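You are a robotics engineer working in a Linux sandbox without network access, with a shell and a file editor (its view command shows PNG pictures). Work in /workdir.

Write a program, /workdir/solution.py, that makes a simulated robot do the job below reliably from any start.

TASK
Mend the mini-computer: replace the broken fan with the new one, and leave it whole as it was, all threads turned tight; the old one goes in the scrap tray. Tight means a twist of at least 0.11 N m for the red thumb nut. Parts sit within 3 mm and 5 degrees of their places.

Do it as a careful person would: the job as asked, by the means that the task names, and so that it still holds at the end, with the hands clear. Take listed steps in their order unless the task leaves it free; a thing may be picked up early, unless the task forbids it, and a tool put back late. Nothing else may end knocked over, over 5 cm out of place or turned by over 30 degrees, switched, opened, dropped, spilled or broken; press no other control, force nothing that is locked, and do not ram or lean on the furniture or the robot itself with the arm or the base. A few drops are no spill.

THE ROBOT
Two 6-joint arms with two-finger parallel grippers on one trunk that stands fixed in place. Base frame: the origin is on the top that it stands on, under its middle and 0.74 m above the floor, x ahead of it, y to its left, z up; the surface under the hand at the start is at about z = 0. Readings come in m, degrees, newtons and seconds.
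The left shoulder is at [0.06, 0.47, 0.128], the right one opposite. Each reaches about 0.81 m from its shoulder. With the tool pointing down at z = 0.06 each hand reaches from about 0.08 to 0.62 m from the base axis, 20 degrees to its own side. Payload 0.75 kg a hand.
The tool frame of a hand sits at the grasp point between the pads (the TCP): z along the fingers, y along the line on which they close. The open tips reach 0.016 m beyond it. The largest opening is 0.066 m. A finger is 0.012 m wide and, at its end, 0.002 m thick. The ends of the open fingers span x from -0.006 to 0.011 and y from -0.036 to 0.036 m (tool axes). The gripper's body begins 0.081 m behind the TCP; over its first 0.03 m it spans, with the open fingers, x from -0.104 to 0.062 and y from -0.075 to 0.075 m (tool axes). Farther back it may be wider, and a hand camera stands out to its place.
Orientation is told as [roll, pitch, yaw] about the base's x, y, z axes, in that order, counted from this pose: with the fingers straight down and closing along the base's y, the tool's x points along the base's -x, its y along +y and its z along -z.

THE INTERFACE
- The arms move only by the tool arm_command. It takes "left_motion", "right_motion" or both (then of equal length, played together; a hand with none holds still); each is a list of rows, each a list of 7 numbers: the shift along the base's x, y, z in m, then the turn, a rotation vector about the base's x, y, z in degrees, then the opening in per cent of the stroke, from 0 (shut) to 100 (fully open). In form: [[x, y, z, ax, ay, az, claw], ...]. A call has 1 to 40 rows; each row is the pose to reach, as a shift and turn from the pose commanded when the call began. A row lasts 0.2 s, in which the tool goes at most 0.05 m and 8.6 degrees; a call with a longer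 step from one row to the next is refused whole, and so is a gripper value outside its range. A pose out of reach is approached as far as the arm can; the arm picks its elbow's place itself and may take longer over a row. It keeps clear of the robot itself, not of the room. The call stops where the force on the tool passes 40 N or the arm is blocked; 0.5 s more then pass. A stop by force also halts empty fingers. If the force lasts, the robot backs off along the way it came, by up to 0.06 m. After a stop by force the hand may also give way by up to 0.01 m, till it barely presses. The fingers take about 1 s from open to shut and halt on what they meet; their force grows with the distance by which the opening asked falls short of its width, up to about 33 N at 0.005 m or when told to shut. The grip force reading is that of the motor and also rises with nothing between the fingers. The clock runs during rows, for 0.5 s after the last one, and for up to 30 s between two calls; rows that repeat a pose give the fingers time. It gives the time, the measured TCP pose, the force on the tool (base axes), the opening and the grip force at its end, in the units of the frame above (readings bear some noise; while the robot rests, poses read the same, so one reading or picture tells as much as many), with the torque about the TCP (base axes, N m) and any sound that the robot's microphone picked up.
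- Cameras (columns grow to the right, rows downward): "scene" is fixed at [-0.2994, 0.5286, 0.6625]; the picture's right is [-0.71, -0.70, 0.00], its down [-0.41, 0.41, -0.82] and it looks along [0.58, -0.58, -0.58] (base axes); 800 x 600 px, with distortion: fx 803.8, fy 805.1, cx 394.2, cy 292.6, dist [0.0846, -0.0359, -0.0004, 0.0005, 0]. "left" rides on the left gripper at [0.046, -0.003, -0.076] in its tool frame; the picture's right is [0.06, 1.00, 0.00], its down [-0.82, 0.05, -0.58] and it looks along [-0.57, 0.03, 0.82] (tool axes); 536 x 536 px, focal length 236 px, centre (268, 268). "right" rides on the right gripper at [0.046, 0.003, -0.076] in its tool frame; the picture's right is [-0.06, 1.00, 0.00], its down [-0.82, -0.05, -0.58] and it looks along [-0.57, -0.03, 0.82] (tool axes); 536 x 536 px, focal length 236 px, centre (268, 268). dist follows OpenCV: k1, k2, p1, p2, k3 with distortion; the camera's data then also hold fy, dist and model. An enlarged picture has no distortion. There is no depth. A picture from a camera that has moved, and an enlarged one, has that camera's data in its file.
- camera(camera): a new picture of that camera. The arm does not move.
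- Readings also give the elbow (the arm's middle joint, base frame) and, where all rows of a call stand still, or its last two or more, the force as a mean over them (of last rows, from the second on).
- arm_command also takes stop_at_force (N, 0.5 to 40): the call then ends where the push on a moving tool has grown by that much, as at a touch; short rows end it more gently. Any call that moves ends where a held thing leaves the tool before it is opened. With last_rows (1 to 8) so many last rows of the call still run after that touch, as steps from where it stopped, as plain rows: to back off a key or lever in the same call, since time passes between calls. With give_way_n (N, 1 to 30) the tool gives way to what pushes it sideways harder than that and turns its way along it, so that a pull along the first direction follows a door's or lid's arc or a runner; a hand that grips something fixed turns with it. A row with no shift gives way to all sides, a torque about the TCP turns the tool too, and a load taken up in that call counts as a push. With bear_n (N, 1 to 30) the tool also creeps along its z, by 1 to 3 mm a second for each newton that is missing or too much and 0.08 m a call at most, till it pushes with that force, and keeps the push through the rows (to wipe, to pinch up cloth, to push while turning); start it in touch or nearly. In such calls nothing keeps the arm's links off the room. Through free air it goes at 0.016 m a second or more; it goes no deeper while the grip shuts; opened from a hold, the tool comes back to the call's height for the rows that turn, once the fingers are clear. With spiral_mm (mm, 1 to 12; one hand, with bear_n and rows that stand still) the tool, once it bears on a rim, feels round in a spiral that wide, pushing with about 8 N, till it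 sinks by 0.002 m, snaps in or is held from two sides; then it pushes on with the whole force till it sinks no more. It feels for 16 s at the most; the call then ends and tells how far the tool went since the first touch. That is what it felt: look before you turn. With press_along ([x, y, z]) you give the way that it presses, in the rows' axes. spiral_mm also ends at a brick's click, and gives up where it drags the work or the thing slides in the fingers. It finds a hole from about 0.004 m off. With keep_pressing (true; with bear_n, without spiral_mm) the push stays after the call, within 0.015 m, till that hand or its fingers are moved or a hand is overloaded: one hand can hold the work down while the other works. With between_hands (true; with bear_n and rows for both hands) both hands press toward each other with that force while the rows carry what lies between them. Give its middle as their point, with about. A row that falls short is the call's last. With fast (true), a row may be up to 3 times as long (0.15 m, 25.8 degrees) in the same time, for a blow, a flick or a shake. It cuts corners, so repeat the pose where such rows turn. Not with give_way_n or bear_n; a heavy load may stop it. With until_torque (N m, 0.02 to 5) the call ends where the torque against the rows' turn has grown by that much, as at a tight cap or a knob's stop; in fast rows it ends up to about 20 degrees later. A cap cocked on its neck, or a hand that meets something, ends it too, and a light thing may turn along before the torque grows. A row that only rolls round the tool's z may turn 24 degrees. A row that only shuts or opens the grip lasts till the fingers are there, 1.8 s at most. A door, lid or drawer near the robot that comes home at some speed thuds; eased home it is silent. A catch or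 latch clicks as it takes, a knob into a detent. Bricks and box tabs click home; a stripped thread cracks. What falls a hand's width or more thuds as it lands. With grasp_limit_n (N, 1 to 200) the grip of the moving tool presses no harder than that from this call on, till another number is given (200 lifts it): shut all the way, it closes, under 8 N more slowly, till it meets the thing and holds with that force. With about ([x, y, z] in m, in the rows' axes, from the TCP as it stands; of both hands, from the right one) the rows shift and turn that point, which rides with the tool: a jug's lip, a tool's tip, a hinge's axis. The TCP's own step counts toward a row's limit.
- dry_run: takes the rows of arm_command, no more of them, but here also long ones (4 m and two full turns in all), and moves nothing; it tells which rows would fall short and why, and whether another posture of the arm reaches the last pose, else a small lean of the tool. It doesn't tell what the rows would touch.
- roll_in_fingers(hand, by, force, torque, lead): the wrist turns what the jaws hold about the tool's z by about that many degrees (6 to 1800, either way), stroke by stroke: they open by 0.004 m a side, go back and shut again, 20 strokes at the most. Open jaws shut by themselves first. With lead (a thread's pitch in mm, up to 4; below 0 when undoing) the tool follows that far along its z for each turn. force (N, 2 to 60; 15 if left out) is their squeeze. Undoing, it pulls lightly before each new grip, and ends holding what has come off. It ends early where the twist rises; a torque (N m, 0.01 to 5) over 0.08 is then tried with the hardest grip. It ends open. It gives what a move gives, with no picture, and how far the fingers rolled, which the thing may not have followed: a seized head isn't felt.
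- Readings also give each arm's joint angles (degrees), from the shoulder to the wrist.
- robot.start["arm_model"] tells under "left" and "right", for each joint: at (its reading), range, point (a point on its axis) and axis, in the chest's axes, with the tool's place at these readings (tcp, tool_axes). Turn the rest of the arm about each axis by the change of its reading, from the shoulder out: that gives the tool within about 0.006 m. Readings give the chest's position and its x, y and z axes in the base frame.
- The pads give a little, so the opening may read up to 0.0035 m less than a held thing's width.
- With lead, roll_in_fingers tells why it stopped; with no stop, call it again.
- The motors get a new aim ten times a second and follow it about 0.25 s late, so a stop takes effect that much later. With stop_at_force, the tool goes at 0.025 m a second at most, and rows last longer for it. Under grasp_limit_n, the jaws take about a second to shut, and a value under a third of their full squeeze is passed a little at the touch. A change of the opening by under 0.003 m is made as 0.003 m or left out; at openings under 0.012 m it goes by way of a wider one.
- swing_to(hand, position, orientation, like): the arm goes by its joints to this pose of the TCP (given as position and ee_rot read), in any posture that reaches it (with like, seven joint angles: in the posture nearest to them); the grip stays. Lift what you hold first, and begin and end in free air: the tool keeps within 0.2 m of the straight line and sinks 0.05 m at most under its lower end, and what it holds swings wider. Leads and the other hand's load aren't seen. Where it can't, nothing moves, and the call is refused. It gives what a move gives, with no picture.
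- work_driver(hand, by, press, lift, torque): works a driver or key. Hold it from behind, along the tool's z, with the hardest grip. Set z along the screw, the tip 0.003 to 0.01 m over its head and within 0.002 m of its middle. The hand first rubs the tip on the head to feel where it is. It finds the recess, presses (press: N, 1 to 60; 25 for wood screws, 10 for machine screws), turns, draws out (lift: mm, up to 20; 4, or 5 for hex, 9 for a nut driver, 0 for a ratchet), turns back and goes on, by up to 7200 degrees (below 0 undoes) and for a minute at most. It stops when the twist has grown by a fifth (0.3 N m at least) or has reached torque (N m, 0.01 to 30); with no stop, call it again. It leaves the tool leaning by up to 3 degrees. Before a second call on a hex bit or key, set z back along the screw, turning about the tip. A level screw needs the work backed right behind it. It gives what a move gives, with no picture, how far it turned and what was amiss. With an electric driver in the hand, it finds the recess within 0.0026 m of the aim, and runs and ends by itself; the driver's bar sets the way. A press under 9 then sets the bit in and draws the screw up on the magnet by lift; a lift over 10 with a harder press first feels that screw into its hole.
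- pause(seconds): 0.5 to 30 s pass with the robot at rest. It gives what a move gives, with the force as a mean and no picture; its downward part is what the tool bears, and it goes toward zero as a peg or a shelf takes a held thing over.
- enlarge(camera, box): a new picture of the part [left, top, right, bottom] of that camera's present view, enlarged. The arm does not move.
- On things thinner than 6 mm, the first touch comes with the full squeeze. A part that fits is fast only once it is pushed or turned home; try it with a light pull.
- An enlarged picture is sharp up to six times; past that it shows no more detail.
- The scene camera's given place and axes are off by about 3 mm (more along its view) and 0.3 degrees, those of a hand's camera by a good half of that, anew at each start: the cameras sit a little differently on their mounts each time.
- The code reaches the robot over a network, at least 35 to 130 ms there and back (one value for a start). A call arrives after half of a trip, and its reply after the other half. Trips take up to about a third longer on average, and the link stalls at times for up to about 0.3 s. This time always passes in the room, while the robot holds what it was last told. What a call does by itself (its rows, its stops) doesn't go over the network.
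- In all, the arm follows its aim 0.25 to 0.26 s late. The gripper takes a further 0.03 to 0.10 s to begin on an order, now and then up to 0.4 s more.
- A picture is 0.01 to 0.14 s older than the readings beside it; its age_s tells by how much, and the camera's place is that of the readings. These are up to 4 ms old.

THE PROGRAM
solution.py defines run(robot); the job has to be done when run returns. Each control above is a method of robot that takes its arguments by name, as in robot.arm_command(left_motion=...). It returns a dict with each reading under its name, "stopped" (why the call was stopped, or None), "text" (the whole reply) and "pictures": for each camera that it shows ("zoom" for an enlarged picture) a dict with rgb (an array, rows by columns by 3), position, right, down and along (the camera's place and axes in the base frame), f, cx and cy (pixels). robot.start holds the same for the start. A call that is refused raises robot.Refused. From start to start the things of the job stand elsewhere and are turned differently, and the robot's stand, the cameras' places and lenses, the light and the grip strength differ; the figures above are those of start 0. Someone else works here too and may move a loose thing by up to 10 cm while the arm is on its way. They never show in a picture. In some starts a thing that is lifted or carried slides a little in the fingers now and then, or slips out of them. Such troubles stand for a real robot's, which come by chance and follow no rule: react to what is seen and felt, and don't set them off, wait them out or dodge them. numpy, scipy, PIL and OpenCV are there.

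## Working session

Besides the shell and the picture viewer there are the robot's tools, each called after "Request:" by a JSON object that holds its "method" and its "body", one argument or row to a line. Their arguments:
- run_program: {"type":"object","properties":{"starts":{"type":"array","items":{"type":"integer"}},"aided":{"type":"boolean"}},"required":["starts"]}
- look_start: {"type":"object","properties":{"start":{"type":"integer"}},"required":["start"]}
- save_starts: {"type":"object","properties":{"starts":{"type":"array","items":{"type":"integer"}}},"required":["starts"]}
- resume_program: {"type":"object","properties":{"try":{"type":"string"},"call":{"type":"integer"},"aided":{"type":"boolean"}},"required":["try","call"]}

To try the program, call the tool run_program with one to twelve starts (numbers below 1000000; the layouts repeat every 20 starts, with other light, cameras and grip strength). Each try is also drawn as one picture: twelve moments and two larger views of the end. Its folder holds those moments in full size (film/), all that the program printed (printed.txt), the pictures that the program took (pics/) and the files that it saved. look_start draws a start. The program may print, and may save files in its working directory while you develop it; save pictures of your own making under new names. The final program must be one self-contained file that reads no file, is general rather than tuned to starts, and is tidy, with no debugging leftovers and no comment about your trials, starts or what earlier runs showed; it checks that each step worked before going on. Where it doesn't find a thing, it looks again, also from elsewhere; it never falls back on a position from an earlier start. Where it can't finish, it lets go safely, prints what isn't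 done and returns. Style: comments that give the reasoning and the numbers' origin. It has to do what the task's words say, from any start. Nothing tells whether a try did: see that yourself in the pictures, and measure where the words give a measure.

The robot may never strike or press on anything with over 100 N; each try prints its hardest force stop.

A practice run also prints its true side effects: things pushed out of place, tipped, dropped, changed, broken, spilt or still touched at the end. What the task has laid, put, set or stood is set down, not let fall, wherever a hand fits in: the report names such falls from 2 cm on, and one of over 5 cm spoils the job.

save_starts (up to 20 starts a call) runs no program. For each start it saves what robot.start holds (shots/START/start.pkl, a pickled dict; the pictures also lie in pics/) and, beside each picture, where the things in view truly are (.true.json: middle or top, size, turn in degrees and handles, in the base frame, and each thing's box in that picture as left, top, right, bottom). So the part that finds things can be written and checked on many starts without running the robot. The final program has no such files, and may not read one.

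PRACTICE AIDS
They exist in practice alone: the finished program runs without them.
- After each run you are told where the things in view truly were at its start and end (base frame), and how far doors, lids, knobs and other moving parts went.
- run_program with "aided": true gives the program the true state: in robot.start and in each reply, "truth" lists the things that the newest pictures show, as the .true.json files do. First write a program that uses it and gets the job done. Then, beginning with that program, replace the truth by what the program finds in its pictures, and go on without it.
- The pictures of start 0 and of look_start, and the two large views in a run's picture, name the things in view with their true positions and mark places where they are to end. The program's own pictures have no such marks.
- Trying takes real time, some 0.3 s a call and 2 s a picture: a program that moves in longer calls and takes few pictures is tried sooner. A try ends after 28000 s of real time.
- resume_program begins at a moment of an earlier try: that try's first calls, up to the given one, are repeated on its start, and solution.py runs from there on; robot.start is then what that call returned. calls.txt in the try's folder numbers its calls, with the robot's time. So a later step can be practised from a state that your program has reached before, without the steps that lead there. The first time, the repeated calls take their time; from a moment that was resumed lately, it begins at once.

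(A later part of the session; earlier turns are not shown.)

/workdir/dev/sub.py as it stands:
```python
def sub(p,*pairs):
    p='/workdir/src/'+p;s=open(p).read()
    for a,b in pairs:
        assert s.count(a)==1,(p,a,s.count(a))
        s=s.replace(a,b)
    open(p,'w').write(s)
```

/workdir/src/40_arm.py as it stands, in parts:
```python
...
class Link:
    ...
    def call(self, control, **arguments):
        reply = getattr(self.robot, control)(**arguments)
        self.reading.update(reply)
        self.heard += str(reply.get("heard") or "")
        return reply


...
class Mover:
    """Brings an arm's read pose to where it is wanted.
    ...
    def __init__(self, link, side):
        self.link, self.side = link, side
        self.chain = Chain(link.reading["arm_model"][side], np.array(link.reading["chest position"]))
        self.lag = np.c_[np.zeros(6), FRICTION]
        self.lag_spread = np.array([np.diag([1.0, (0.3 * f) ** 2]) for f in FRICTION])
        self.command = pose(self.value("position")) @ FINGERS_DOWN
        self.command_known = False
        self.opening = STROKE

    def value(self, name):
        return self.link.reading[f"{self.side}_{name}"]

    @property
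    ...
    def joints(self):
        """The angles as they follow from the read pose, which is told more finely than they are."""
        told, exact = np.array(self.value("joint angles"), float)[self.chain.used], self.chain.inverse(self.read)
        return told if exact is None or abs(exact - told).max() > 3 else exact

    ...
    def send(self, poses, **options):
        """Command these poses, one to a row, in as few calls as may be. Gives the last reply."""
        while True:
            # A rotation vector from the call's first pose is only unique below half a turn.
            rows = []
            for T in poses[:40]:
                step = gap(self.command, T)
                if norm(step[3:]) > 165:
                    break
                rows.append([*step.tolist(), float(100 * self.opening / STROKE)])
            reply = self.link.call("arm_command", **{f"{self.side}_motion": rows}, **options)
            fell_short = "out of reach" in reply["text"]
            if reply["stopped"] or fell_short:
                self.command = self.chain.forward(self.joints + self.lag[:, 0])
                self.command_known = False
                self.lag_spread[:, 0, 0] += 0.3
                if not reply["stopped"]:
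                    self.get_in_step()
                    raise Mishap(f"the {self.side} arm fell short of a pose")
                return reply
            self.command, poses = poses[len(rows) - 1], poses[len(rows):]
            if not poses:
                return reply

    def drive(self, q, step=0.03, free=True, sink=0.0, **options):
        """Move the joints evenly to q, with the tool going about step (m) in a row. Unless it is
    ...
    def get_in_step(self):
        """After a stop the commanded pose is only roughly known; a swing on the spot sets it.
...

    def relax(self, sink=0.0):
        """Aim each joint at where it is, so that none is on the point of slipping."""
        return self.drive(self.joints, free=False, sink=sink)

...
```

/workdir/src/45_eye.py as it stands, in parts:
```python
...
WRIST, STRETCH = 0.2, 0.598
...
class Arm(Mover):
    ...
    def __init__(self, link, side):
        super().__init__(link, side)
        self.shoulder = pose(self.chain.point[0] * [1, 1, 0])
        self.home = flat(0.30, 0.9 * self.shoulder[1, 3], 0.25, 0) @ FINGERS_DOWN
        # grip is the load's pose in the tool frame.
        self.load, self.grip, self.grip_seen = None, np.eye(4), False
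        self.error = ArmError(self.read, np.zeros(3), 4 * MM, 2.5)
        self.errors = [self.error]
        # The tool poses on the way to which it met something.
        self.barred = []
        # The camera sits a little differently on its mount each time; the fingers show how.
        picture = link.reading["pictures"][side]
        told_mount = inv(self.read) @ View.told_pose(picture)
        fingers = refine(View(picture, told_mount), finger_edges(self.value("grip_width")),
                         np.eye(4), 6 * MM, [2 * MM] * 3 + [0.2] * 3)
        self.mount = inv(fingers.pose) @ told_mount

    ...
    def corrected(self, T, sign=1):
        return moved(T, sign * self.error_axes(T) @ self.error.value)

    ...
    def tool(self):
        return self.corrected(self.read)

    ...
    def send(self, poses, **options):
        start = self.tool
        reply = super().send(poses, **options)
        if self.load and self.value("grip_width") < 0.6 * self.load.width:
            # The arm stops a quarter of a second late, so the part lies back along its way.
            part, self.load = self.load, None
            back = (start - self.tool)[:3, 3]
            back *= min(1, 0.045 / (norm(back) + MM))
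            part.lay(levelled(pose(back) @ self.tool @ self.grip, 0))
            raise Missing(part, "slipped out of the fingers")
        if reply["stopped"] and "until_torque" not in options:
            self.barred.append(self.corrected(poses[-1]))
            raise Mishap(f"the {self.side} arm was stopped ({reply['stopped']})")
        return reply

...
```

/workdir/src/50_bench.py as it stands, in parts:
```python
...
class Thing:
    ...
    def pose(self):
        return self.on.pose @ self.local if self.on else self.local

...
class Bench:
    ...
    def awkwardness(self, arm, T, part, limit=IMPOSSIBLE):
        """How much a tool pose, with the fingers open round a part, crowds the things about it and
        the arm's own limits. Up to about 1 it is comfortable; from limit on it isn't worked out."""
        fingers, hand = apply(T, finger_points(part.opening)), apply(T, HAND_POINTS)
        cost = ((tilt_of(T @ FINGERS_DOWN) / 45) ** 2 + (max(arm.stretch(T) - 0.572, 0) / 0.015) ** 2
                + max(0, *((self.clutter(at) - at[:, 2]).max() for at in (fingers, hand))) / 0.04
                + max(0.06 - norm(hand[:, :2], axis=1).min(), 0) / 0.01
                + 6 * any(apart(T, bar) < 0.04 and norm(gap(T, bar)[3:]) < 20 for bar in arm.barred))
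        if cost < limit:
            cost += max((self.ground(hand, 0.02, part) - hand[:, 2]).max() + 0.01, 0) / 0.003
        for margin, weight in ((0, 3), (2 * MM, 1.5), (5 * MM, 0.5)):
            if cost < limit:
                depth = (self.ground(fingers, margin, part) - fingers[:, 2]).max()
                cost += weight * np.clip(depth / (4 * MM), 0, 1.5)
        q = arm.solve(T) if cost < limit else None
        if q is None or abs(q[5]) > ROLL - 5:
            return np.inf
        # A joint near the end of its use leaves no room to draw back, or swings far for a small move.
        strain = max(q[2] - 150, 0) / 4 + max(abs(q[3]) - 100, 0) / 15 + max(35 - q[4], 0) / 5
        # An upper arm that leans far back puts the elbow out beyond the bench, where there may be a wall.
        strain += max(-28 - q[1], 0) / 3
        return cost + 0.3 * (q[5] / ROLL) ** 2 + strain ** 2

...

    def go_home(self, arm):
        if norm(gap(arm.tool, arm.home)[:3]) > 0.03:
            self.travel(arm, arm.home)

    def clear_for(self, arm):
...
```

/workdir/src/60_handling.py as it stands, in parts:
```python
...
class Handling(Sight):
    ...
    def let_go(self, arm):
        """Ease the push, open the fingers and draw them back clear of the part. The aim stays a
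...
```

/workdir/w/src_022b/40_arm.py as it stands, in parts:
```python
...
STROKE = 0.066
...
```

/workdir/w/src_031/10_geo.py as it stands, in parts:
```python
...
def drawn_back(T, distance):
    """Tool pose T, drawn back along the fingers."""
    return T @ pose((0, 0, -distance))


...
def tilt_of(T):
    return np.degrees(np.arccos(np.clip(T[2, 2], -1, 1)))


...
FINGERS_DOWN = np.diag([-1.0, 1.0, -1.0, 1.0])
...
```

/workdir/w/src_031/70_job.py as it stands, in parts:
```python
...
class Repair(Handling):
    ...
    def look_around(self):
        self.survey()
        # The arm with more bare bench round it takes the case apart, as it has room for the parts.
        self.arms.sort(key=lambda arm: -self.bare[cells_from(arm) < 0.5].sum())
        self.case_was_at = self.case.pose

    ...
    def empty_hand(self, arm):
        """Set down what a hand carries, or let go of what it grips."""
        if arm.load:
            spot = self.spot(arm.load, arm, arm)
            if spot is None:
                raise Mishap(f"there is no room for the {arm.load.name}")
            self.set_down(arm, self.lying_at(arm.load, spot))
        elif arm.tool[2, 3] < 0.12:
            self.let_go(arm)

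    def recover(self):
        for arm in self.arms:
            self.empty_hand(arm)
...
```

```bash
cd /workdir; cp w/src_031/40_arm.py src/40_arm.py; cat > /tmp/e.py <<'EOF'
from sub import sub
sub('40_arm.py',
('''        self.opening = STROKE

''','''        self.opening = STROKE
        # The tool poses that something kept it from reaching.
        self.barred = []

'''),
('''                if not reply["stopped"]:
                    self.get_in_step()
''','''                if not reply["stopped"]:
                    self.barred.append(poses[-1])
                    self.get_in_step()
'''),
('''    def relax(self, sink=0.0):
''','''    def bend_elbow(self):
        """A straight elbow may fold the wrong way, where it soon meets its stop. Asking for more
        than the wrist's range of 126 degrees leaves it only the right way."""
        self.get_in_step()
        q = self.joints
        q[[1, 2, 4]] = q[1] + (q[2] - 11) / 2, 11, 136
        self.drive(q, free=False)
        self.drive(q + [0, -14, 24, 0, -10, 0], free=False)

    def relax(self, sink=0.0):
'''))
sub('45_eye.py',
('''        # The tool poses on the way to which it met something.
        self.barred = []
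''',''),
("self.barred.append(self.corrected(poses[-1]))","self.barred.append(poses[-1])"))
sub('50_bench.py',
('''        cost = ((tilt_of(T @ FINGERS_DOWN) / 45) ** 2''','''        links = np.linspace(arm.shoulder[:3, 3], drawn_back(T, WRIST)[:3, 3], 25)
        # The arm has to keep clear of the trunk, which rises from the origin.
        cost = ((tilt_of(T @ FINGERS_DOWN) / 45) ** 2'''),
('''                + max(0.06 - norm(hand[:, :2], axis=1).min(), 0) / 0.01
''','''                + max(0.06 - norm(hand[:, :2], axis=1).min(), 0) / 0.01
                + max(0.065 - norm(links[:, :2], axis=1).min(), 0) / 0.002
'''),
('''    def go_home(self, arm):
''','''    def go_home(self, arm):
        if arm.joints[2] < 16 and arm.tool[2, 3] > 0.15:
            arm.bend_elbow()
'''))
sub('70_job.py',
('''        elif arm.tool[2, 3] < 0.12:
            self.let_go(arm)
''','''        elif arm.tool[2, 3] < 0.12:
            # Where there is no room to draw back, the hand can still rise.
            with suppress(Mishap):
                self.let_go(arm)
'''))
EOF
cd dev; PYTHONPATH=. python3 /tmp/e.py; cd ..; cat > dev/exp_elbow.py <<'EOF'
def run(robot):
    job=Repair(robot);link=job.link;m=job.arms[1]
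    def show(tag):
        r=link.reading;print(tag,r['time_s'],r['right_joint angles'],r['right_position'],r['right_ee_rot'],r.get('stopped'),m.lag[:,0].round(2))
    if robot.start['left_joint angles'][3]>85:
        link.call('pause',seconds=3)
        link.call("swing_to", hand='right', position=[0.31,-0.09,0.22],orientation=[0,0,0]);show('wrong')
    d=Mover.drive
    def dd(self,*a,**k):
        r=d(self,*a,**k);show(self.side);return r
    Mover.drive=dd
    job.look_around();print(job.case.pose[:3,3])
EOF
python3 dev/build.py dev/exp_elbow.py; python3 dev/log.py 032_start364 233 500 | grep -v "drive" | cut -c1-200 | head -120
```

```text
2170 lines
233 t371 remove/unscrew/turn_nut/roll l 7 (141.4 17.6 65.7 y34.7 t0.6) F [-1, 2, 0] Tz -0.05 w0.0 stopped in row 7 (left hand): the held thing left the tool; the commanded pose is now the measured one
   233 MISHAP _run/remove/unscrew/turn_nut/roll ('the left arm was stopped (stopped in row 7 (left hand): the held thing left the tool; the commanded pose is now the measured one)',)
235 t373 over/empty_hand/let_go/set_fingers l 1 (141.4 16.8 65.5 y34.7 t0.7) F [0, -3, 2] Tz -0.02 w15.8   
238 t375 survey/go_home/travel/get_in_step l swing_to (142.5 18.3 95.8 y34.7 t0.8) F [0, 4, -2] Tz 0.00 w15.8   
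247 t384 come_over_nut/approach/set_fingers l 1 (297.8 424.2 254.9 y-0.0 t0.8) F [-1, 0, -2] Tz 0.01 w36.0   
   250 fit#438 nut/approach/overlook/look LID (190.8 -55.9 41.8 y68.9 t0.1) d [0.6, -1.5, -0.2, -0.0, 0.1, -0.5] m0.89 s0.84
   252 fit#442 ome_over_nut/approach/look NUT (158.4 18.8 51.4 y68.9 t0.0) d [0.7, -0.3, 3.7, -0.0, -0.0, -0.0] m0.87 s1.00
   256 fit#450 n/remove/unscrew/centre_on NUT (158.4 18.7 47.8 y68.9 t0.0) d [-0.0, -0.1, 0.0, -0.0, -0.0, -0.0] m0.86 s1.00
261 t399 screw/turn_nut/shut_on/set_fingers l 1 (158.5 18.8 66.2 y-120.1 t0.1) F [-1, 2, 4] Tz -0.06 w16.8   
262 t401 remove/unscrew/turn_nut/roll l 7 (158.0 18.7 66.3 y39.2 t0.2) F [1, -7, 4] Tz -0.01 w16.8   
263 t403 move/unscrew/turn_back/set_fingers l 1 (157.6 18.6 66.2 y39.2 t0.1) F [0, -1, 0] Tz -0.04 w29.7   
264 t405 remove/unscrew/turn_back/roll l 7 (157.6 20.2 64.8 y-119.6 t0.3) F [0, 0, 0] Tz -0.01 w29.7   
   265 fit#464 n/remove/unscrew/centre_on NUT (158.2 19.3 47.8 y68.9 t0.0) d [-0.2, 0.6, -0.3, -0.0, 0.0, -0.0] m0.81 s1.00
268 t408 screw/turn_nut/shut_on/set_fingers l 1 (159.2 20.5 66.6 y-119.8 t0.2) F [0, 3, 2] Tz 0.04 w15.8   
269 t410 remove/unscrew/turn_nut/roll l 7 (157.0 18.0 67.3 y39.4 t0.4) F [1, -1, 0] Tz -0.01 w15.8   
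270 t411 move/unscrew/turn_back/set_fingers l 1 (157.6 19.8 67.0 y39.6 t0.1) F [-1, 1, 0] Tz -0.01 w29.7   
271 t413 remove/unscrew/turn_back/roll l 7 (157.4 20.6 65.8 y-119.9 t0.3) F [1, -3, 1] Tz 0.01 w29.7   
   272 fit#474 n/remove/unscrew/centre_on NUT (158.4 19.3 47.9 y68.9 t0.0) d [0.3, -0.0, -0.6, -0.0, -0.0, 0.0] m0.88 s1.00
275 t416 screw/turn_nut/shut_on/set_fingers l 1 (159.6 20.0 68.8 y-119.9 t0.2) F [-1, 1, 4] Tz 0.01 w16.8   
276 t418 remove/unscrew/turn_nut/roll l 7 (156.8 18.1 68.8 y39.5 t0.2) F [1, -2, 5] Tz -0.02 w16.5   
277 t420 move/unscrew/turn_back/set_fingers l 1 (156.6 18.1 68.8 y39.7 t0.2) F [-1, 1, 0] Tz 0.01 w29.7   
278 t422 remove/unscrew/turn_back/roll l 7 (158.5 20.3 66.6 y-119.3 t0.3) F [1, -2, 1] Tz -0.02 w29.7   
   279 fit#484 n/remove/unscrew/centre_on NUT (158.5 19.2 47.6 y68.9 t0.0) d [0.0, -0.1, -1.2, -0.0, -0.0, 0.0] m0.83 s1.00
282 t425 screw/turn_nut/shut_on/set_fingers l 1 (158.8 19.8 67.2 y-120.2 t0.3) F [1, -3, 6] Tz 0.02 w15.8   
283 t427 remove/unscrew/turn_nut/roll l 7 (156.9 18.1 67.2 y39.0 t0.1) F [0, -2, 2] Tz -0.05 w15.8   
284 t428 move/unscrew/turn_back/set_fingers l 1 (156.7 19.5 65.5 y39.7 t0.4) F [0, 1, 0] Tz 0.01 w29.7   
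285 t430 remove/unscrew/turn_back/roll l 7 (157.0 20.0 65.0 y-119.8 t0.5) F [-1, 4, -1] Tz 0.04 w29.7   
   286 fit#494 n/remove/unscrew/centre_on NUT (158.3 19.5 47.6 y68.9 t0.0) d [-0.1, 0.3, -1.6, -0.0, 0.0, 0.0] m0.88 s1.00
291 t435 screw/turn_nut/shut_on/set_fingers l 1 (158.5 18.3 68.2 y-119.9 t0.3) F [-1, -1, 5] Tz -0.02 w16.8   
292 t437 remove/unscrew/turn_nut/roll l 7 (158.5 18.5 68.3 y39.6 t0.4) F [1, 0, 8] Tz -0.02 w16.8   
293 t439 move/unscrew/turn_back/set_fingers l 1 (158.3 18.5 68.3 y39.7 t0.4) F [0, 0, 1] Tz -0.03 w29.7   
294 t441 remove/unscrew/turn_back/roll l 7 (156.1 20.0 65.1 y-119.4 t0.4) F [0, 3, 0] Tz 0.02 w29.7   
   295 fit#508 n/remove/unscrew/centre_on NUT (158.1 18.7 47.7 y68.9 t0.0) d [-0.2, -0.7, -1.8, -0.0, -0.0, 0.0] m0.82 s1.00
302 t447 screw/turn_nut/shut_on/set_fingers l 1 (158.5 19.1 68.5 y-120.1 t0.2) F [-1, 2, -1] Tz -0.04 w15.8   
303 t449 remove/unscrew/turn_nut/roll l 7 (157.5 18.6 68.2 y39.6 t0.2) F [-1, 4, 2] Tz 0.02 w15.8   
304 t451 move/unscrew/turn_back/set_fingers l 1 (157.3 18.5 68.3 y39.6 t0.2) F [0, 0, 1] Tz 0.01 w29.7   
305 t453 remove/unscrew/turn_back/roll l 7 (157.7 19.5 65.6 y-119.6 t0.5) F [-1, 3, 1] Tz 0.00 w29.7   
   306 fit#526 n/remove/unscrew/centre_on NUT (158.0 19.2 47.7 y68.9 t0.0) d [-0.1, 0.5, -2.1, -0.0, -0.0, 0.0] m0.86 s1.00
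309 t457 screw/turn_nut/shut_on/set_fingers l 1 (159.1 20.2 68.6 y-119.8 t0.1) F [0, 2, 4] Tz -0.01 w16.8   
310 t458 remove/unscrew/turn_nut/roll l 7 (157.0 18.3 68.9 y39.7 t0.3) F [0, -1, 1] Tz 0.05 w16.8   
311 t460 move/unscrew/turn_back/set_fingers l 1 (156.8 19.6 67.6 y39.8 t0.2) F [0, 2, 0] Tz 0.00 w29.7   
312 t462 remove/unscrew/turn_back/roll l 7 (156.6 19.6 67.2 y-119.5 t0.2) F [-1, 1, 1] Tz 0.00 w29.7   
   313 fit#536 n/remove/unscrew/centre_on NUT (158.3 19.4 47.9 y68.9 t0.0) d [0.3, 0.2, -2.1, -0.0, -0.0, 0.0] m0.85 s1.00
316 t465 screw/turn_nut/shut_on/set_fingers l 1 (158.4 18.4 69.7 y-119.9 t0.2) F [-1, 4, 1] Tz -0.02 w15.5   
317 t467 remove/unscrew/turn_nut/roll l 7 (158.5 18.4 69.6 y39.8 t0.1) F [-1, 3, 2] Tz 0.00 w15.5   
318 t468 move/unscrew/turn_back/set_fingers l 1 (158.4 18.4 69.6 y40.0 t0.1) F [0, 0, 0] Tz 0.01 w29.7   
319 t470 remove/unscrew/turn_back/roll l 7 (159.6 18.3 68.7 y-119.3 t0.2) F [0, 4, 1] Tz -0.02 w29.7   
   320 fit#546 n/remove/unscrew/centre_on NUT (158.9 18.9 47.6 y68.9 t0.0) d [0.6, -0.5, -1.1, -0.0, -0.0, 0.0] m0.88 s1.00
321 t472 screw/turn_nut/shut_on/set_fingers l 1 (157.9 17.7 68.3 y-119.5 t0.1) F [-1, 5, 0] Tz 0.00 w16.8   
322 t474 remove/unscrew/turn_nut/roll l 7 (158.9 18.7 68.3 y40.0 t0.2) F [-1, 6, 0] Tz -0.04 w16.8   
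323 t475 move/unscrew/turn_back/set_fingers l 1 (158.8 18.7 68.3 y40.2 t0.3) F [0, 0, 0] Tz -0.04 w29.7   
324 t477 remove/unscrew/turn_back/roll l 7 (158.9 17.7 68.4 y-119.2 t0.0) F [-1, 6, 0] Tz 0.02 w29.7   
   325 fit#552 n/remove/unscrew/centre_on NUT (158.6 18.5 47.8 y68.9 t0.0) d [-0.3, -0.4, -1.2, -0.0, -0.0, 0.0] m0.85 s1.00
326 t478 screw/turn_nut/shut_on/set_fingers l 1 (158.2 17.9 68.8 y-119.4 t0.1) F [-2, 4, 2] Tz 0.00 w16.5   
327 t480 remove/unscrew/turn_nut/roll l 7 (158.9 18.6 68.5 y39.7 t0.3) F [-2, 5, 8] Tz -0.03 w16.5   
328 t482 move/unscrew/turn_back/set_fingers l 1 (158.8 18.6 68.5 y39.7 t0.3) F [0, 0, -1] Tz -0.01 w29.4   
329 t484 remove/unscrew/turn_back/roll l 7 (159.1 17.3 68.3 y-119.2 t0.0) F [-2, 3, 0] Tz -0.02 w29.4   
   330 fit#558 n/remove/unscrew/centre_on NUT (158.3 18.5 47.7 y68.9 t0.0) d [-0.3, -0.0, -1.6, -0.0, -0.0, -0.0] m0.83 s1.00
333 t487 screw/turn_nut/shut_on/set_fingers l 1 (158.8 19.4 68.9 y-119.7 t0.3) F [0, 2, 4] Tz -0.04 w15.8   
334 t489 remove/unscrew/turn_nut/roll l 7 (157.1 18.2 68.9 y39.9 t0.2) F [0, 2, 2] Tz 0.02 w15.8   
335 t490 move/unscrew/turn_back/set_fingers l 1 (156.4 18.3 67.2 y40.0 t0.2) F [0, 1, 1] Tz -0.02 w29.7   
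336 t492 remove/unscrew/turn_back/roll l 7 (156.5 18.9 66.1 y-119.5 t0.2) F [1, -2, 2] Tz -0.01 w29.7   
   337 fit#568 n/remove/unscrew/centre_on NUT (158.5 19.4 47.6 y68.9 t0.0) d [0.2, 0.9, -2.1, -0.0, 0.0, 0.0] m0.86 s1.00
340 t496 screw/turn_nut/shut_on/set_fingers l 1 (159.1 20.1 69.5 y-119.5 t0.1) F [0, 1, 4] Tz -0.01 w16.8   
341 t498 remove/unscrew/turn_nut/roll l 7 (157.5 18.2 69.7 y40.1 t0.1) F [0, 0, 4] Tz 0.05 w16.8   
342 t499 move/unscrew/turn_back/set_fingers l 1 (158.5 19.3 68.7 y40.5 t0.1) F [0, -1, 1] Tz 0.01 w29.7   
343 t501 remove/unscrew/turn_back/roll l 7 (159.1 20.2 66.5 y-119.3 t0.3) F [0, 1, 1] Tz 0.02 w29.7   
   344 fit#578 n/remove/unscrew/centre_on NUT (158.7 19.5 47.9 y68.9 t0.0) d [0.2, 0.2, -2.1, -0.0, -0.0, 0.0] m0.86 s1.00
347 t504 screw/turn_nut/shut_on/set_fingers l 1 (158.5 20.1 69.5 y-119.9 t0.2) F [1, 1, 5] Tz -0.02 w15.8   
348 t506 remove/unscrew/turn_nut/roll l 7 (157.2 18.2 69.2 y39.0 t0.1) F [0, 1, 2] Tz -0.02 w15.8   
349 t507 move/unscrew/turn_back/set_fingers l 1 (158.1 19.0 68.4 y39.6 t0.4) F [-1, 2, 1] Tz 0.01 w29.7   
350 t509 remove/unscrew/turn_back/roll l 7 (158.3 19.3 66.4 y-119.8 t0.3) F [0, -1, 1] Tz -0.02 w29.7   
   351 fit#588 n/remove/unscrew/centre_on NUT (158.5 19.6 47.9 y68.9 t0.0) d [-0.2, 0.1, -0.8, -0.0, 0.0, 0.0] m0.82 s1.00
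362 t518 screw/turn_nut/shut_on/set_fingers l 1 (159.4 20.3 67.7 y-119.9 t0.3) F [0, -3, 6] Tz -0.03 w16.2   
363 t520 remove/unscrew/turn_nut/roll l 7 (156.6 18.1 67.7 y39.4 t0.3) F [-2, 0, 1] Tz 0.02 w16.2   
364 t521 move/unscrew/turn_back/set_fingers l 1 (159.3 20.1 66.1 y39.9 t0.4) F [0, 0, 1] Tz 0.03 w29.0   
365 t523 remove/unscrew/turn_back/roll l 7 (159.4 20.2 65.8 y-119.6 t0.4) F [0, 3, 0] Tz 0.04 w29.0   
   366 fit#614 n/remove/unscrew/centre_on NUT (158.3 19.4 48.0 y68.9 t0.0) d [-0.2, -0.2, -1.0, -0.0, 0.0, 0.0] m0.82 s1.00
371 t528 screw/turn_nut/shut_on/set_fingers l 1 (158.7 19.9 69.2 y-119.9 t0.1) F [0, -3, 5] Tz 0.02 w16.8   
372 t530 remove/unscrew/turn_nut/roll l 7 (157.7 18.1 69.3 y39.4 t0.3) F [-1, -2, 10] Tz 0.05 w16.8   
373 t531 move/unscrew/turn_back/set_fingers l 1 (157.6 18.1 69.3 y39.4 t0.3) F [-1, -1, 0] Tz 0.00 w29.7   
374 t534 remove/unscrew/turn_back/roll l 7 (158.4 19.4 67.2 y-119.9 t0.1) F [0, -1, 2] Tz 0.05 w29.7   
   375 fit#628 n/remove/unscrew/centre_on NUT (158.5 19.0 47.8 y68.9 t0.0) d [0.2, -0.4, -1.6, -0.0, -0.0, 0.0] m0.87 s1.00
384 t542 screw/turn_nut/shut_on/set_fingers l 1 (158.4 19.7 67.6 y-120.0 t0.2) F [-1, 0, 5] Tz -0.01 w15.8   
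385 t544 remove/unscrew/turn_nut/roll l 7 (157.4 18.6 67.8 y39.7 t0.1) F [0, -3, 4] Tz -0.02 w15.8   
386 t545 move/unscrew/turn_back/set_fingers l 1 (157.1 18.5 67.8 y39.8 t0.1) F [0, -1, 0] Tz 0.00 w29.7   
387 t547 remove/unscrew/turn_back/roll l 7 (158.0 19.8 66.9 y-119.6 t0.2) F [-1, 1, 2] Tz -0.01 w29.7   
   388 fit#650 n/remove/unscrew/centre_on NUT (158.3 19.2 47.8 y68.9 t0.0) d [-0.2, 0.3, -2.0, -0.0, -0.0, 0.0] m0.83 s1.00
391 t550 screw/turn_nut/shut_on/set_fingers l 1 (158.4 18.2 69.0 y-119.8 t0.1) F [-1, 1, 3] Tz 0.06 w16.8   
392 t552 remove/unscrew/turn_nut/roll l 7 (158.8 18.7 68.9 y39.7 t0.1) F [-2, 4, 8] Tz -0.07 w16.8   
393 t554 move/unscrew/turn_back/set_fingers l 1 (158.6 18.7 69.0 y39.8 t0.1) F [-1, 0, 0] Tz -0.02 w29.7   
394 t556 remove/unscrew/turn_back/roll l 7 (158.9 18.7 67.1 y-119.7 t0.3) F [0, 2, 0] Tz -0.04 w29.7   
   395 fit#660 n/remove/unscrew/centre_on NUT (158.6 18.6 47.9 y68.9 t0.0) d [0.3, -0.7, -2.1, -0.0, 0.0, 0.0] m0.88 s1.00
398 t559 screw/turn_nut/shut_on/set_fingers l 1 (157.7 17.8 69.0 y-120.1 t0.1) F [0, -1, 7] Tz -0.02 w15.8   
399 t561 remove/unscrew/turn_nut/roll l 7 (158.8 18.6 69.2 y39.4 t0.4) F [-2, 5, 8] Tz -0.04 w15.5   
400 t563 move/unscrew/turn_back/set_fingers l 1 (158.7 18.6 69.2 y39.3 t0.3) F [0, 0, 0] Tz 0.01 w29.7   
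401 t565 remove/unscrew/turn_back/roll l 7 (158.5 19.0 67.8 y-119.4 t0.3) F [0, 2, 1] Tz 0.03 w29.7   
   402 fit#670 n/remove/unscrew/centre_on NUT (158.7 18.6 47.8 y68.9 t0.0) d [0.1, 0.0, -0.9, -0.0, -0.0, -0.0] m0.85 s1.00
403 t567 screw/turn_nut/shut_on/set_fingers l 1 (158.5 19.1 67.7 y-119.7 t0.4) F [0, 1, 1] Tz 0.02 w16.8   
404 t569 remove/unscrew/turn_nut/roll l 7 (157.8 18.6 67.8 y39.7 t0.3) F [0, -1, 0] Tz 0.00 w16.8   
405 t570 move/unscrew/turn_back/set_fingers l 1 (157.8 18.7 67.7 y39.8 t0.4) F [0, -1, 1] Tz 0.02 w29.7   
406 t572 remove/unscrew/turn_back/roll l 7 (157.7 18.8 67.5 y-119.6 t0.3) F [-1, 2, 0] Tz -0.01 w29.7   
   407 fit#676 n/remove/unscrew/centre_on NUT (158.5 19.5 47.8 y68.9 t0.0) d [-0.2, 0.9, -1.3, -0.0, -0.0, 0.0] m0.87 s1.00
414 t578 screw/turn_nut/shut_on/set_fingers l 1 (159.2 20.1 69.0 y-119.7 t0.1) F [1, 0, 5] Tz -0.04 w15.8   
415 t580 remove/unscrew/turn_nut/roll l 7 (157.4 18.4 68.9 y39.4 t0.3) F [-1, 1, 4] Tz 0.02 w15.8   
416 t582 move/unscrew/turn_back/set_fingers l 1 (157.3 18.3 68.9 y39.4 t0.3) F [-1, 0, 0] Tz 0.00 w29.7   
417 t584 remove/unscrew/turn_back/roll l 7 (159.5 20.4 64.9 y-119.8 t0.7) F [0, 1, 1] Tz 0.00 w29.7   
   418 fit#694 n/remove/unscrew/centre_on NUT (158.6 19.4 47.7 y68.9 t0.0) d [0.1, -0.1, -1.7, -0.0, 0.0, 0.0] m0.83 s1.00
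421 t587 screw/turn_nut/shut_on/set_fingers l 1 (158.5 18.9 67.9 y-120.1 t0.1) F [-1, 0, 3] Tz -0.01 w16.8   
422 t589 remove/unscrew/turn_nut/roll l 7 (158.4 18.9 67.8 y39.2 t0.2) F [0, 1, 5] Tz -0.05 w16.8   
423 t590 move/unscrew/turn_back/set_fingers l 1 (158.3 18.9 67.8 y39.1 t0.2) F [0, 0, 0] Tz -0.01 w29.7   
424 t592 remove/unscrew/turn_back/roll l 7 (158.0 19.3 67.5 y-119.7 t0.3) F [0, -2, 2] Tz 0.01 w29.7   
   425 fit#704 n/remove/unscrew/centre_on NUT (158.6 19.1 47.8 y68.9 t0.0) d [-0.0, -0.3, -2.0, -0.0, -0.0, 0.0] m0.83 s1.00
428 t596 screw/turn_nut/shut_on/set_fingers l 1 (158.1 18.4 71.3 y-120.1 t0.2) F [1, -4, 1] Tz 0.00 w16.2   
429 t598 remove/unscrew/turn_nut/roll l 7 (157.8 18.8 71.8 y39.4 t0.3) F [2, -6, -1] Tz -0.01 w16.2   
430 t599 move/unscrew/turn_back/set_fingers l 1 (157.8 19.0 71.9 y39.8 t0.3) F [0, 2, 1] Tz -0.01 w29.0   
431 t601 remove/unscrew/turn_back/roll l 7 (157.7 19.0 72.2 y-119.8 t0.3) F [1, -5, -2] Tz -0.02 w29.0   
   432 fit#714 n/remove/unscrew/centre_on NUT (158.0 19.3 48.1 y68.9 t0.0) d [-0.5, 0.1, -1.9, -0.0, -0.0, 0.0] m0.82 s1.00
433 t602 screw/turn_nut/shut_on/set_fingers l 1 (158.1 19.3 72.5 y-120.0 t0.3) F [1, -2, 1] Tz -0.02 w16.5   
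434 t604 remove/unscrew/turn_nut/roll l 7 (158.3 18.4 72.9 y39.6 t0.4) F [1, -6, -1] Tz -0.01 w16.5   
```

Request:
{"method": "run_program", "body": {
  "starts": [343,303,200],
  "aided": true
}}

```text
start 343: the program crashed; ended at 7 s after 6 calls; force stops 0; side effects: none; picture: runs/035_start343/film.png
truly, at the start (base frame, m): mini-computer middle [0.41, 0.174, 0.027], turned -42.0 degrees; air duct middle [0.41, 0.174, 0.041], turned -42.0 degrees; computer lid middle [0.41, 0.174, 0.051], turned -42.0 degrees; new fan middle [0.249, 0.113, 0.006], turned 17.0 degrees; red thumb nut middle [0.328, 0.169, 0.052], turned -42.0 degrees; red thumb nut middle [0.492, 0.179, 0.052], turned -42.0 degrees; broken fan middle [0.41, 0.174, 0.03], turned -42.0 degrees; scrap tray top [0.339, -0.113, 0.004], turned 31.0 degrees; scrap tray middle [0.339, -0.113, 0.013], turned 31.0 degrees; hard drive middle [0.355, -0.234, 0.058], turned -90.0 degrees; hard drive middle [0.355, -0.278, 0.058], turned -90.0 degrees; server fan middle [0.455, -0.253, 0.048], turned -90.0 degrees; repair leaflet middle [0.633, 0.028, 0.133], turned -90.0 degrees; hard drive middle [0.355, -0.322, 0.058], turned -90.0 degrees; controller card middle [0.261, -0.3, 0.037], turned -90.0 degrees; drive holder middle [0.368, -0.3, 0.012], turned -90.0 degrees
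truly, at the end (base frame, m): mini-computer middle [0.41, 0.174, 0.027], turned -42.0 degrees; air duct middle [0.41, 0.174, 0.041], turned -42.0 degrees; computer lid middle [0.41, 0.174, 0.051], turned -42.0 degrees; new fan middle [0.249, 0.113, 0.006], turned 17.0 degrees; red thumb nut middle [0.328, 0.169, 0.052], turned -42.0 degrees; red thumb nut middle [0.492, 0.179, 0.052], turned -42.0 degrees; broken fan middle [0.41, 0.174, 0.03], turned -42.0 degrees; scrap tray top [0.339, -0.113, 0.004], turned 31.0 degrees; scrap tray middle [0.339, -0.113, 0.013], turned 31.0 degrees; hard drive middle [0.355, -0.234, 0.058], turned -90.0 degrees; hard drive middle [0.355, -0.278, 0.058], turned -90.0 degrees; server fan middle [0.455, -0.253, 0.048], turned -90.0 degrees; controller card middle [0.261, -0.3, 0.037], turned -90.0 degrees; hard drive middle [0.355, -0.322, 0.058], turned -90.0 degrees; drive holder middle [0.368, -0.3, 0.012], turned -90.0 degrees; hard drive middle [0.355, -0.366, 0.058], turned -90.0 degrees
left 2.5 [56.6, 55.4, 0.0, 6.9, 0.2, 121.2, 56.4] [0.3535, -0.0234, 0.1895] [-2.8, 2.0, 0.2] None [0. 0. 0. 0. 0. 0.]
left 4.3 [56.6, 55.3, 0.0, 6.9, 0.2, 121.2, 56.4] [0.3535, -0.0235, 0.1898] [-2.8, 2.0, 0.2] None [0. 0. 0. 0. 0. 0.]
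Traceback (most recent call last):
  File "solution.py", line 2169, in run
    job.look_around();print(job.case.pose[:3,3])
    ~~~~~~~~~~~~~~~^^
  File "solution.py", line 1892, in look_around
    self.survey()
    ~~~~~~~~~~~^^
  File "solution.py", line 1403, in survey
    self.go_home(arm)
    ~~~~~~~~~~~~^^^^^
  File "solution.py", line 1319, in go_home
    arm.bend_elbow()
    ~~~~~~~~~~~~~~^^
  File "solution.py", line 843, in bend_elbow
    self.drive(q, free=False)
    ~~~~~~~~~~^^^^^^^^^^^^^^^
  File "solution.py", line 2167, in dd
    r=d(self,*a,**k);show(self.side);return r
  File "solution.py", line 803, in drive
    reply = self.send(poses[1:], **options)
  File "solution.py", line 962, in send
    reply = super().send(poses, **options)
  File "solution.py", line 784, in send
    raise Mishap(f"the {self.side} arm fell short of a pose")
<run_path>.Mishap: the right arm fell short of a pose

start 303: the program crashed; ended at 13 s after 8 calls; force stops 0; side effects: none; picture: runs/035_start303/film.png
truly, at the start (base frame, m): mini-computer middle [0.41, 0.174, 0.027], turned -42.0 degrees; air duct middle [0.41, 0.174, 0.041], turned -42.0 degrees; computer lid middle [0.41, 0.174, 0.051], turned -42.0 degrees; new fan middle [0.249, 0.113, 0.006], turned 17.0 degrees; red thumb nut middle [0.328, 0.169, 0.052], turned -42.0 degrees; red thumb nut middle [0.492, 0.178, 0.052], turned -42.0 degrees; broken fan middle [0.41, 0.174, 0.03], turned -42.0 degrees; scrap tray top [0.339, -0.114, 0.004], turned 31.0 degrees; scrap tray middle [0.339, -0.114, 0.013], turned 31.0 degrees; hard drive middle [0.355, -0.234, 0.058], turned -90.0 degrees; hard drive middle [0.355, -0.278, 0.058], turned -90.0 degrees; server fan middle [0.455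, -0.253, 0.048], turned -90.0 degrees; repair leaflet middle [0.633, 0.028, 0.133], turned -90.0 degrees; hard drive middle [0.355, -0.322, 0.058], turned -90.0 degrees; controller card middle [0.261, -0.3, 0.037], turned -90.0 degrees; drive holder middle [0.367, -0.3, 0.012], turned -90.0 degrees
truly, at the end (base frame, m): mini-computer middle [0.41, 0.174, 0.027], turned -42.0 degrees; air duct middle [0.41, 0.174, 0.041], turned -42.0 degrees; computer lid middle [0.41, 0.174, 0.051], turned -42.0 degrees; new fan middle [0.249, 0.113, 0.006], turned 17.0 degrees; red thumb nut middle [0.328, 0.169, 0.052], turned -42.0 degrees; red thumb nut middle [0.492, 0.178, 0.052], turned -42.0 degrees; broken fan middle [0.41, 0.174, 0.03], turned -42.0 degrees; scrap tray top [0.339, -0.114, 0.004], turned 31.0 degrees; scrap tray middle [0.339, -0.114, 0.013], turned 31.0 degrees; hard drive middle [0.355, -0.234, 0.058], turned -90.0 degrees; hard drive middle [0.355, -0.278, 0.058], turned -90.0 degrees; server fan middle [0.455, -0.253, 0.048], turned -90.0 degrees; controller card middle [0.261, -0.3, 0.037], turned -90.0 degrees; hard drive middle [0.355, -0.322, 0.058], turned -90.0 degrees; drive holder middle [0.367, -0.3, 0.012], turned -90.0 degrees; hard drive middle [0.355, -0.366, 0.058], turned -90.0 degrees
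wrong 5.5 [56.6, 55.5, 0.0, 1.2, 0.2, 126.7, 56.7] [0.3456, -0.0354, 0.2145] [-2.7, 1.9, 0.0] None [0. 0. 0. 0. 0. 0.]
left 7.6 [56.6, 55.4, 0.0, 1.2, 0.2, 126.7, 56.7] [0.3455, -0.0356, 0.2148] [-2.7, 1.9, 0.0] None [0. 0. 0. 0. 0. 0.]
left 9.4 [56.6, 55.4, 0.0, 1.3, 0.2, 126.7, 56.7] [0.3452, -0.0357, 0.215] [-2.7, 1.9, 0.0] None [0. 0. 0. 0. 0. 0.]
Traceback (most recent call last):
  File "solution.py", line 2169, in run
    job.look_around();print(job.case.pose[:3,3])
    ~~~~~~~~~~~~~~~^^
  File "solution.py", line 1892, in look_around
    self.survey()
    ~~~~~~~~~~~^^
  File "solution.py", line 1403, in survey
    self.go_home(arm)
    ~~~~~~~~~~~~^^^^^
  File "solution.py", line 1319, in go_home
    arm.bend_elbow()
    ~~~~~~~~~~~~~~^^
  File "solution.py", line 843, in bend_elbow
    self.drive(q, free=False)
    ~~~~~~~~~~^^^^^^^^^^^^^^^
  File "solution.py", line 2167, in dd
    r=d(self,*a,**k);show(self.side);return r
  File "solution.py", line 803, in drive
    reply = self.send(poses[1:], **options)
  File "solution.py", line 962, in send
    reply = super().send(poses, **options)
  File "solution.py", line 784, in send
    raise Mishap(f"the {self.side} arm fell short of a pose")
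<run_path>.Mishap: the right arm fell short of a pose

start 200: the program ran to its end; ended at 14 s after 11 calls; force stops 0; side effects: none; picture: runs/035_start200/film.png
truly, at the start (base frame, m): mini-computer middle [0.187, 0.07, 0.027], turned -62.0 degrees; air duct middle [0.187, 0.07, 0.041], turned -62.0 degrees; computer lid middle [0.187, 0.07, 0.051], turned -62.0 degrees; new fan middle [0.384, 0.017, 0.006], turned 65.0 degrees; red thumb nut middle [0.109, 0.094, 0.052], turned -62.0 degrees; red thumb nut middle [0.265, 0.045, 0.052], turned -62.0 degrees; broken fan middle [0.187, 0.07, 0.03], turned -62.0 degrees; scrap tray top [0.27, -0.114, 0.004], turned 88.0 degrees; scrap tray middle [0.27, -0.114, 0.013], turned 88.0 degrees; hard drive middle [0.355, -0.234, 0.058], turned -90.0 degrees; repair leaflet middle [0.59, 0.056, 0.133], turned -92.0 degrees; hard drive middle [0.355, -0.278, 0.058], turned -90.0 degrees; server fan middle [0.455, -0.253, 0.048], turned -90.0 degrees; hard drive middle [0.355, -0.322, 0.058], turned -90.0 degrees; controller card middle [0.261, -0.3, 0.037], turned -90.0 degrees; drive holder middle [0.368, -0.3, 0.012], turned -90.0 degrees
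truly, at the end (base frame, m): mini-computer middle [0.187, 0.07, 0.027], turned -62.0 degrees; air duct middle [0.187, 0.07, 0.041], turned -62.0 degrees; computer lid middle [0.187, 0.07, 0.051], turned -62.0 degrees; new fan middle [0.384, 0.017, 0.006], turned 65.0 degrees; red thumb nut middle [0.109, 0.094, 0.052], turned -62.0 degrees; red thumb nut middle [0.265, 0.045, 0.052], turned -62.0 degrees; broken fan middle [0.187, 0.07, 0.03], turned -62.0 degrees; scrap tray top [0.27, -0.114, 0.004], turned 88.0 degrees; hard drive middle [0.355, -0.366, 0.058], turned -90.0 degrees; hard drive middle [0.355, -0.322, 0.058], turned -90.0 degrees; controller card middle [0.261, -0.3, 0.037], turned -90.0 degrees; hard drive middle [0.355, -0.278, 0.058], turned -90.0 degrees; drive comb middle [0.25, -0.475, 0.008], turned -90.0 degrees; server frame middle [0.38, -0.505, 0.068], turned -90.0 degrees; dust screen middle [0.455, -0.347, 0.056], turned -90.0 degrees; hard drive middle [0.355, -0.234, 0.058], turned -90.0 degrees
wrong 5.4 [56.5, 21.3, 0.0, 65.5, 0.0, 95.8, 56.2] [0.3114, -0.0907, 0.2031] [-2.1, 1.4, 0.2] None [0. 0. 0. 0. 0. 0.]
left 6.9 [56.5, 21.2, 0.0, 65.5, 0.0, 95.7, 56.2] [0.3114, -0.0905, 0.2036] [-2.0, 1.3, 0.2] None [0. 0. 0. 0. 0. 0.]
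left 9.1 [56.5, 21.2, 0.0, 65.5, 0.0, 95.7, 56.2] [0.3114, -0.0903, 0.2043] [-1.9, 1.3, 0.2] None [0. 0. 0. 0. 0. 0.]
right 10.7 [56.5, 21.4, 0.0, 68.3, 0.2, 93.4, 56.2] [0.31, -0.0909, 0.1874] [-2.5, 1.9, 0.2] None [-0.03 -0.34  0.03 -0.16 -0.49  0.  ]
right 13.6 [11.3, -21.6, 0.0, 107.6, -0.4, 93.8, 11.3] [0.3006, -0.4233, 0.2502] [-0.3, -0.4, -0.1] None [-0.21 -0.23 -0.02  0.08 -0.32 -0.3 ]
[0.18929612 0.07631846 0.        ]
```

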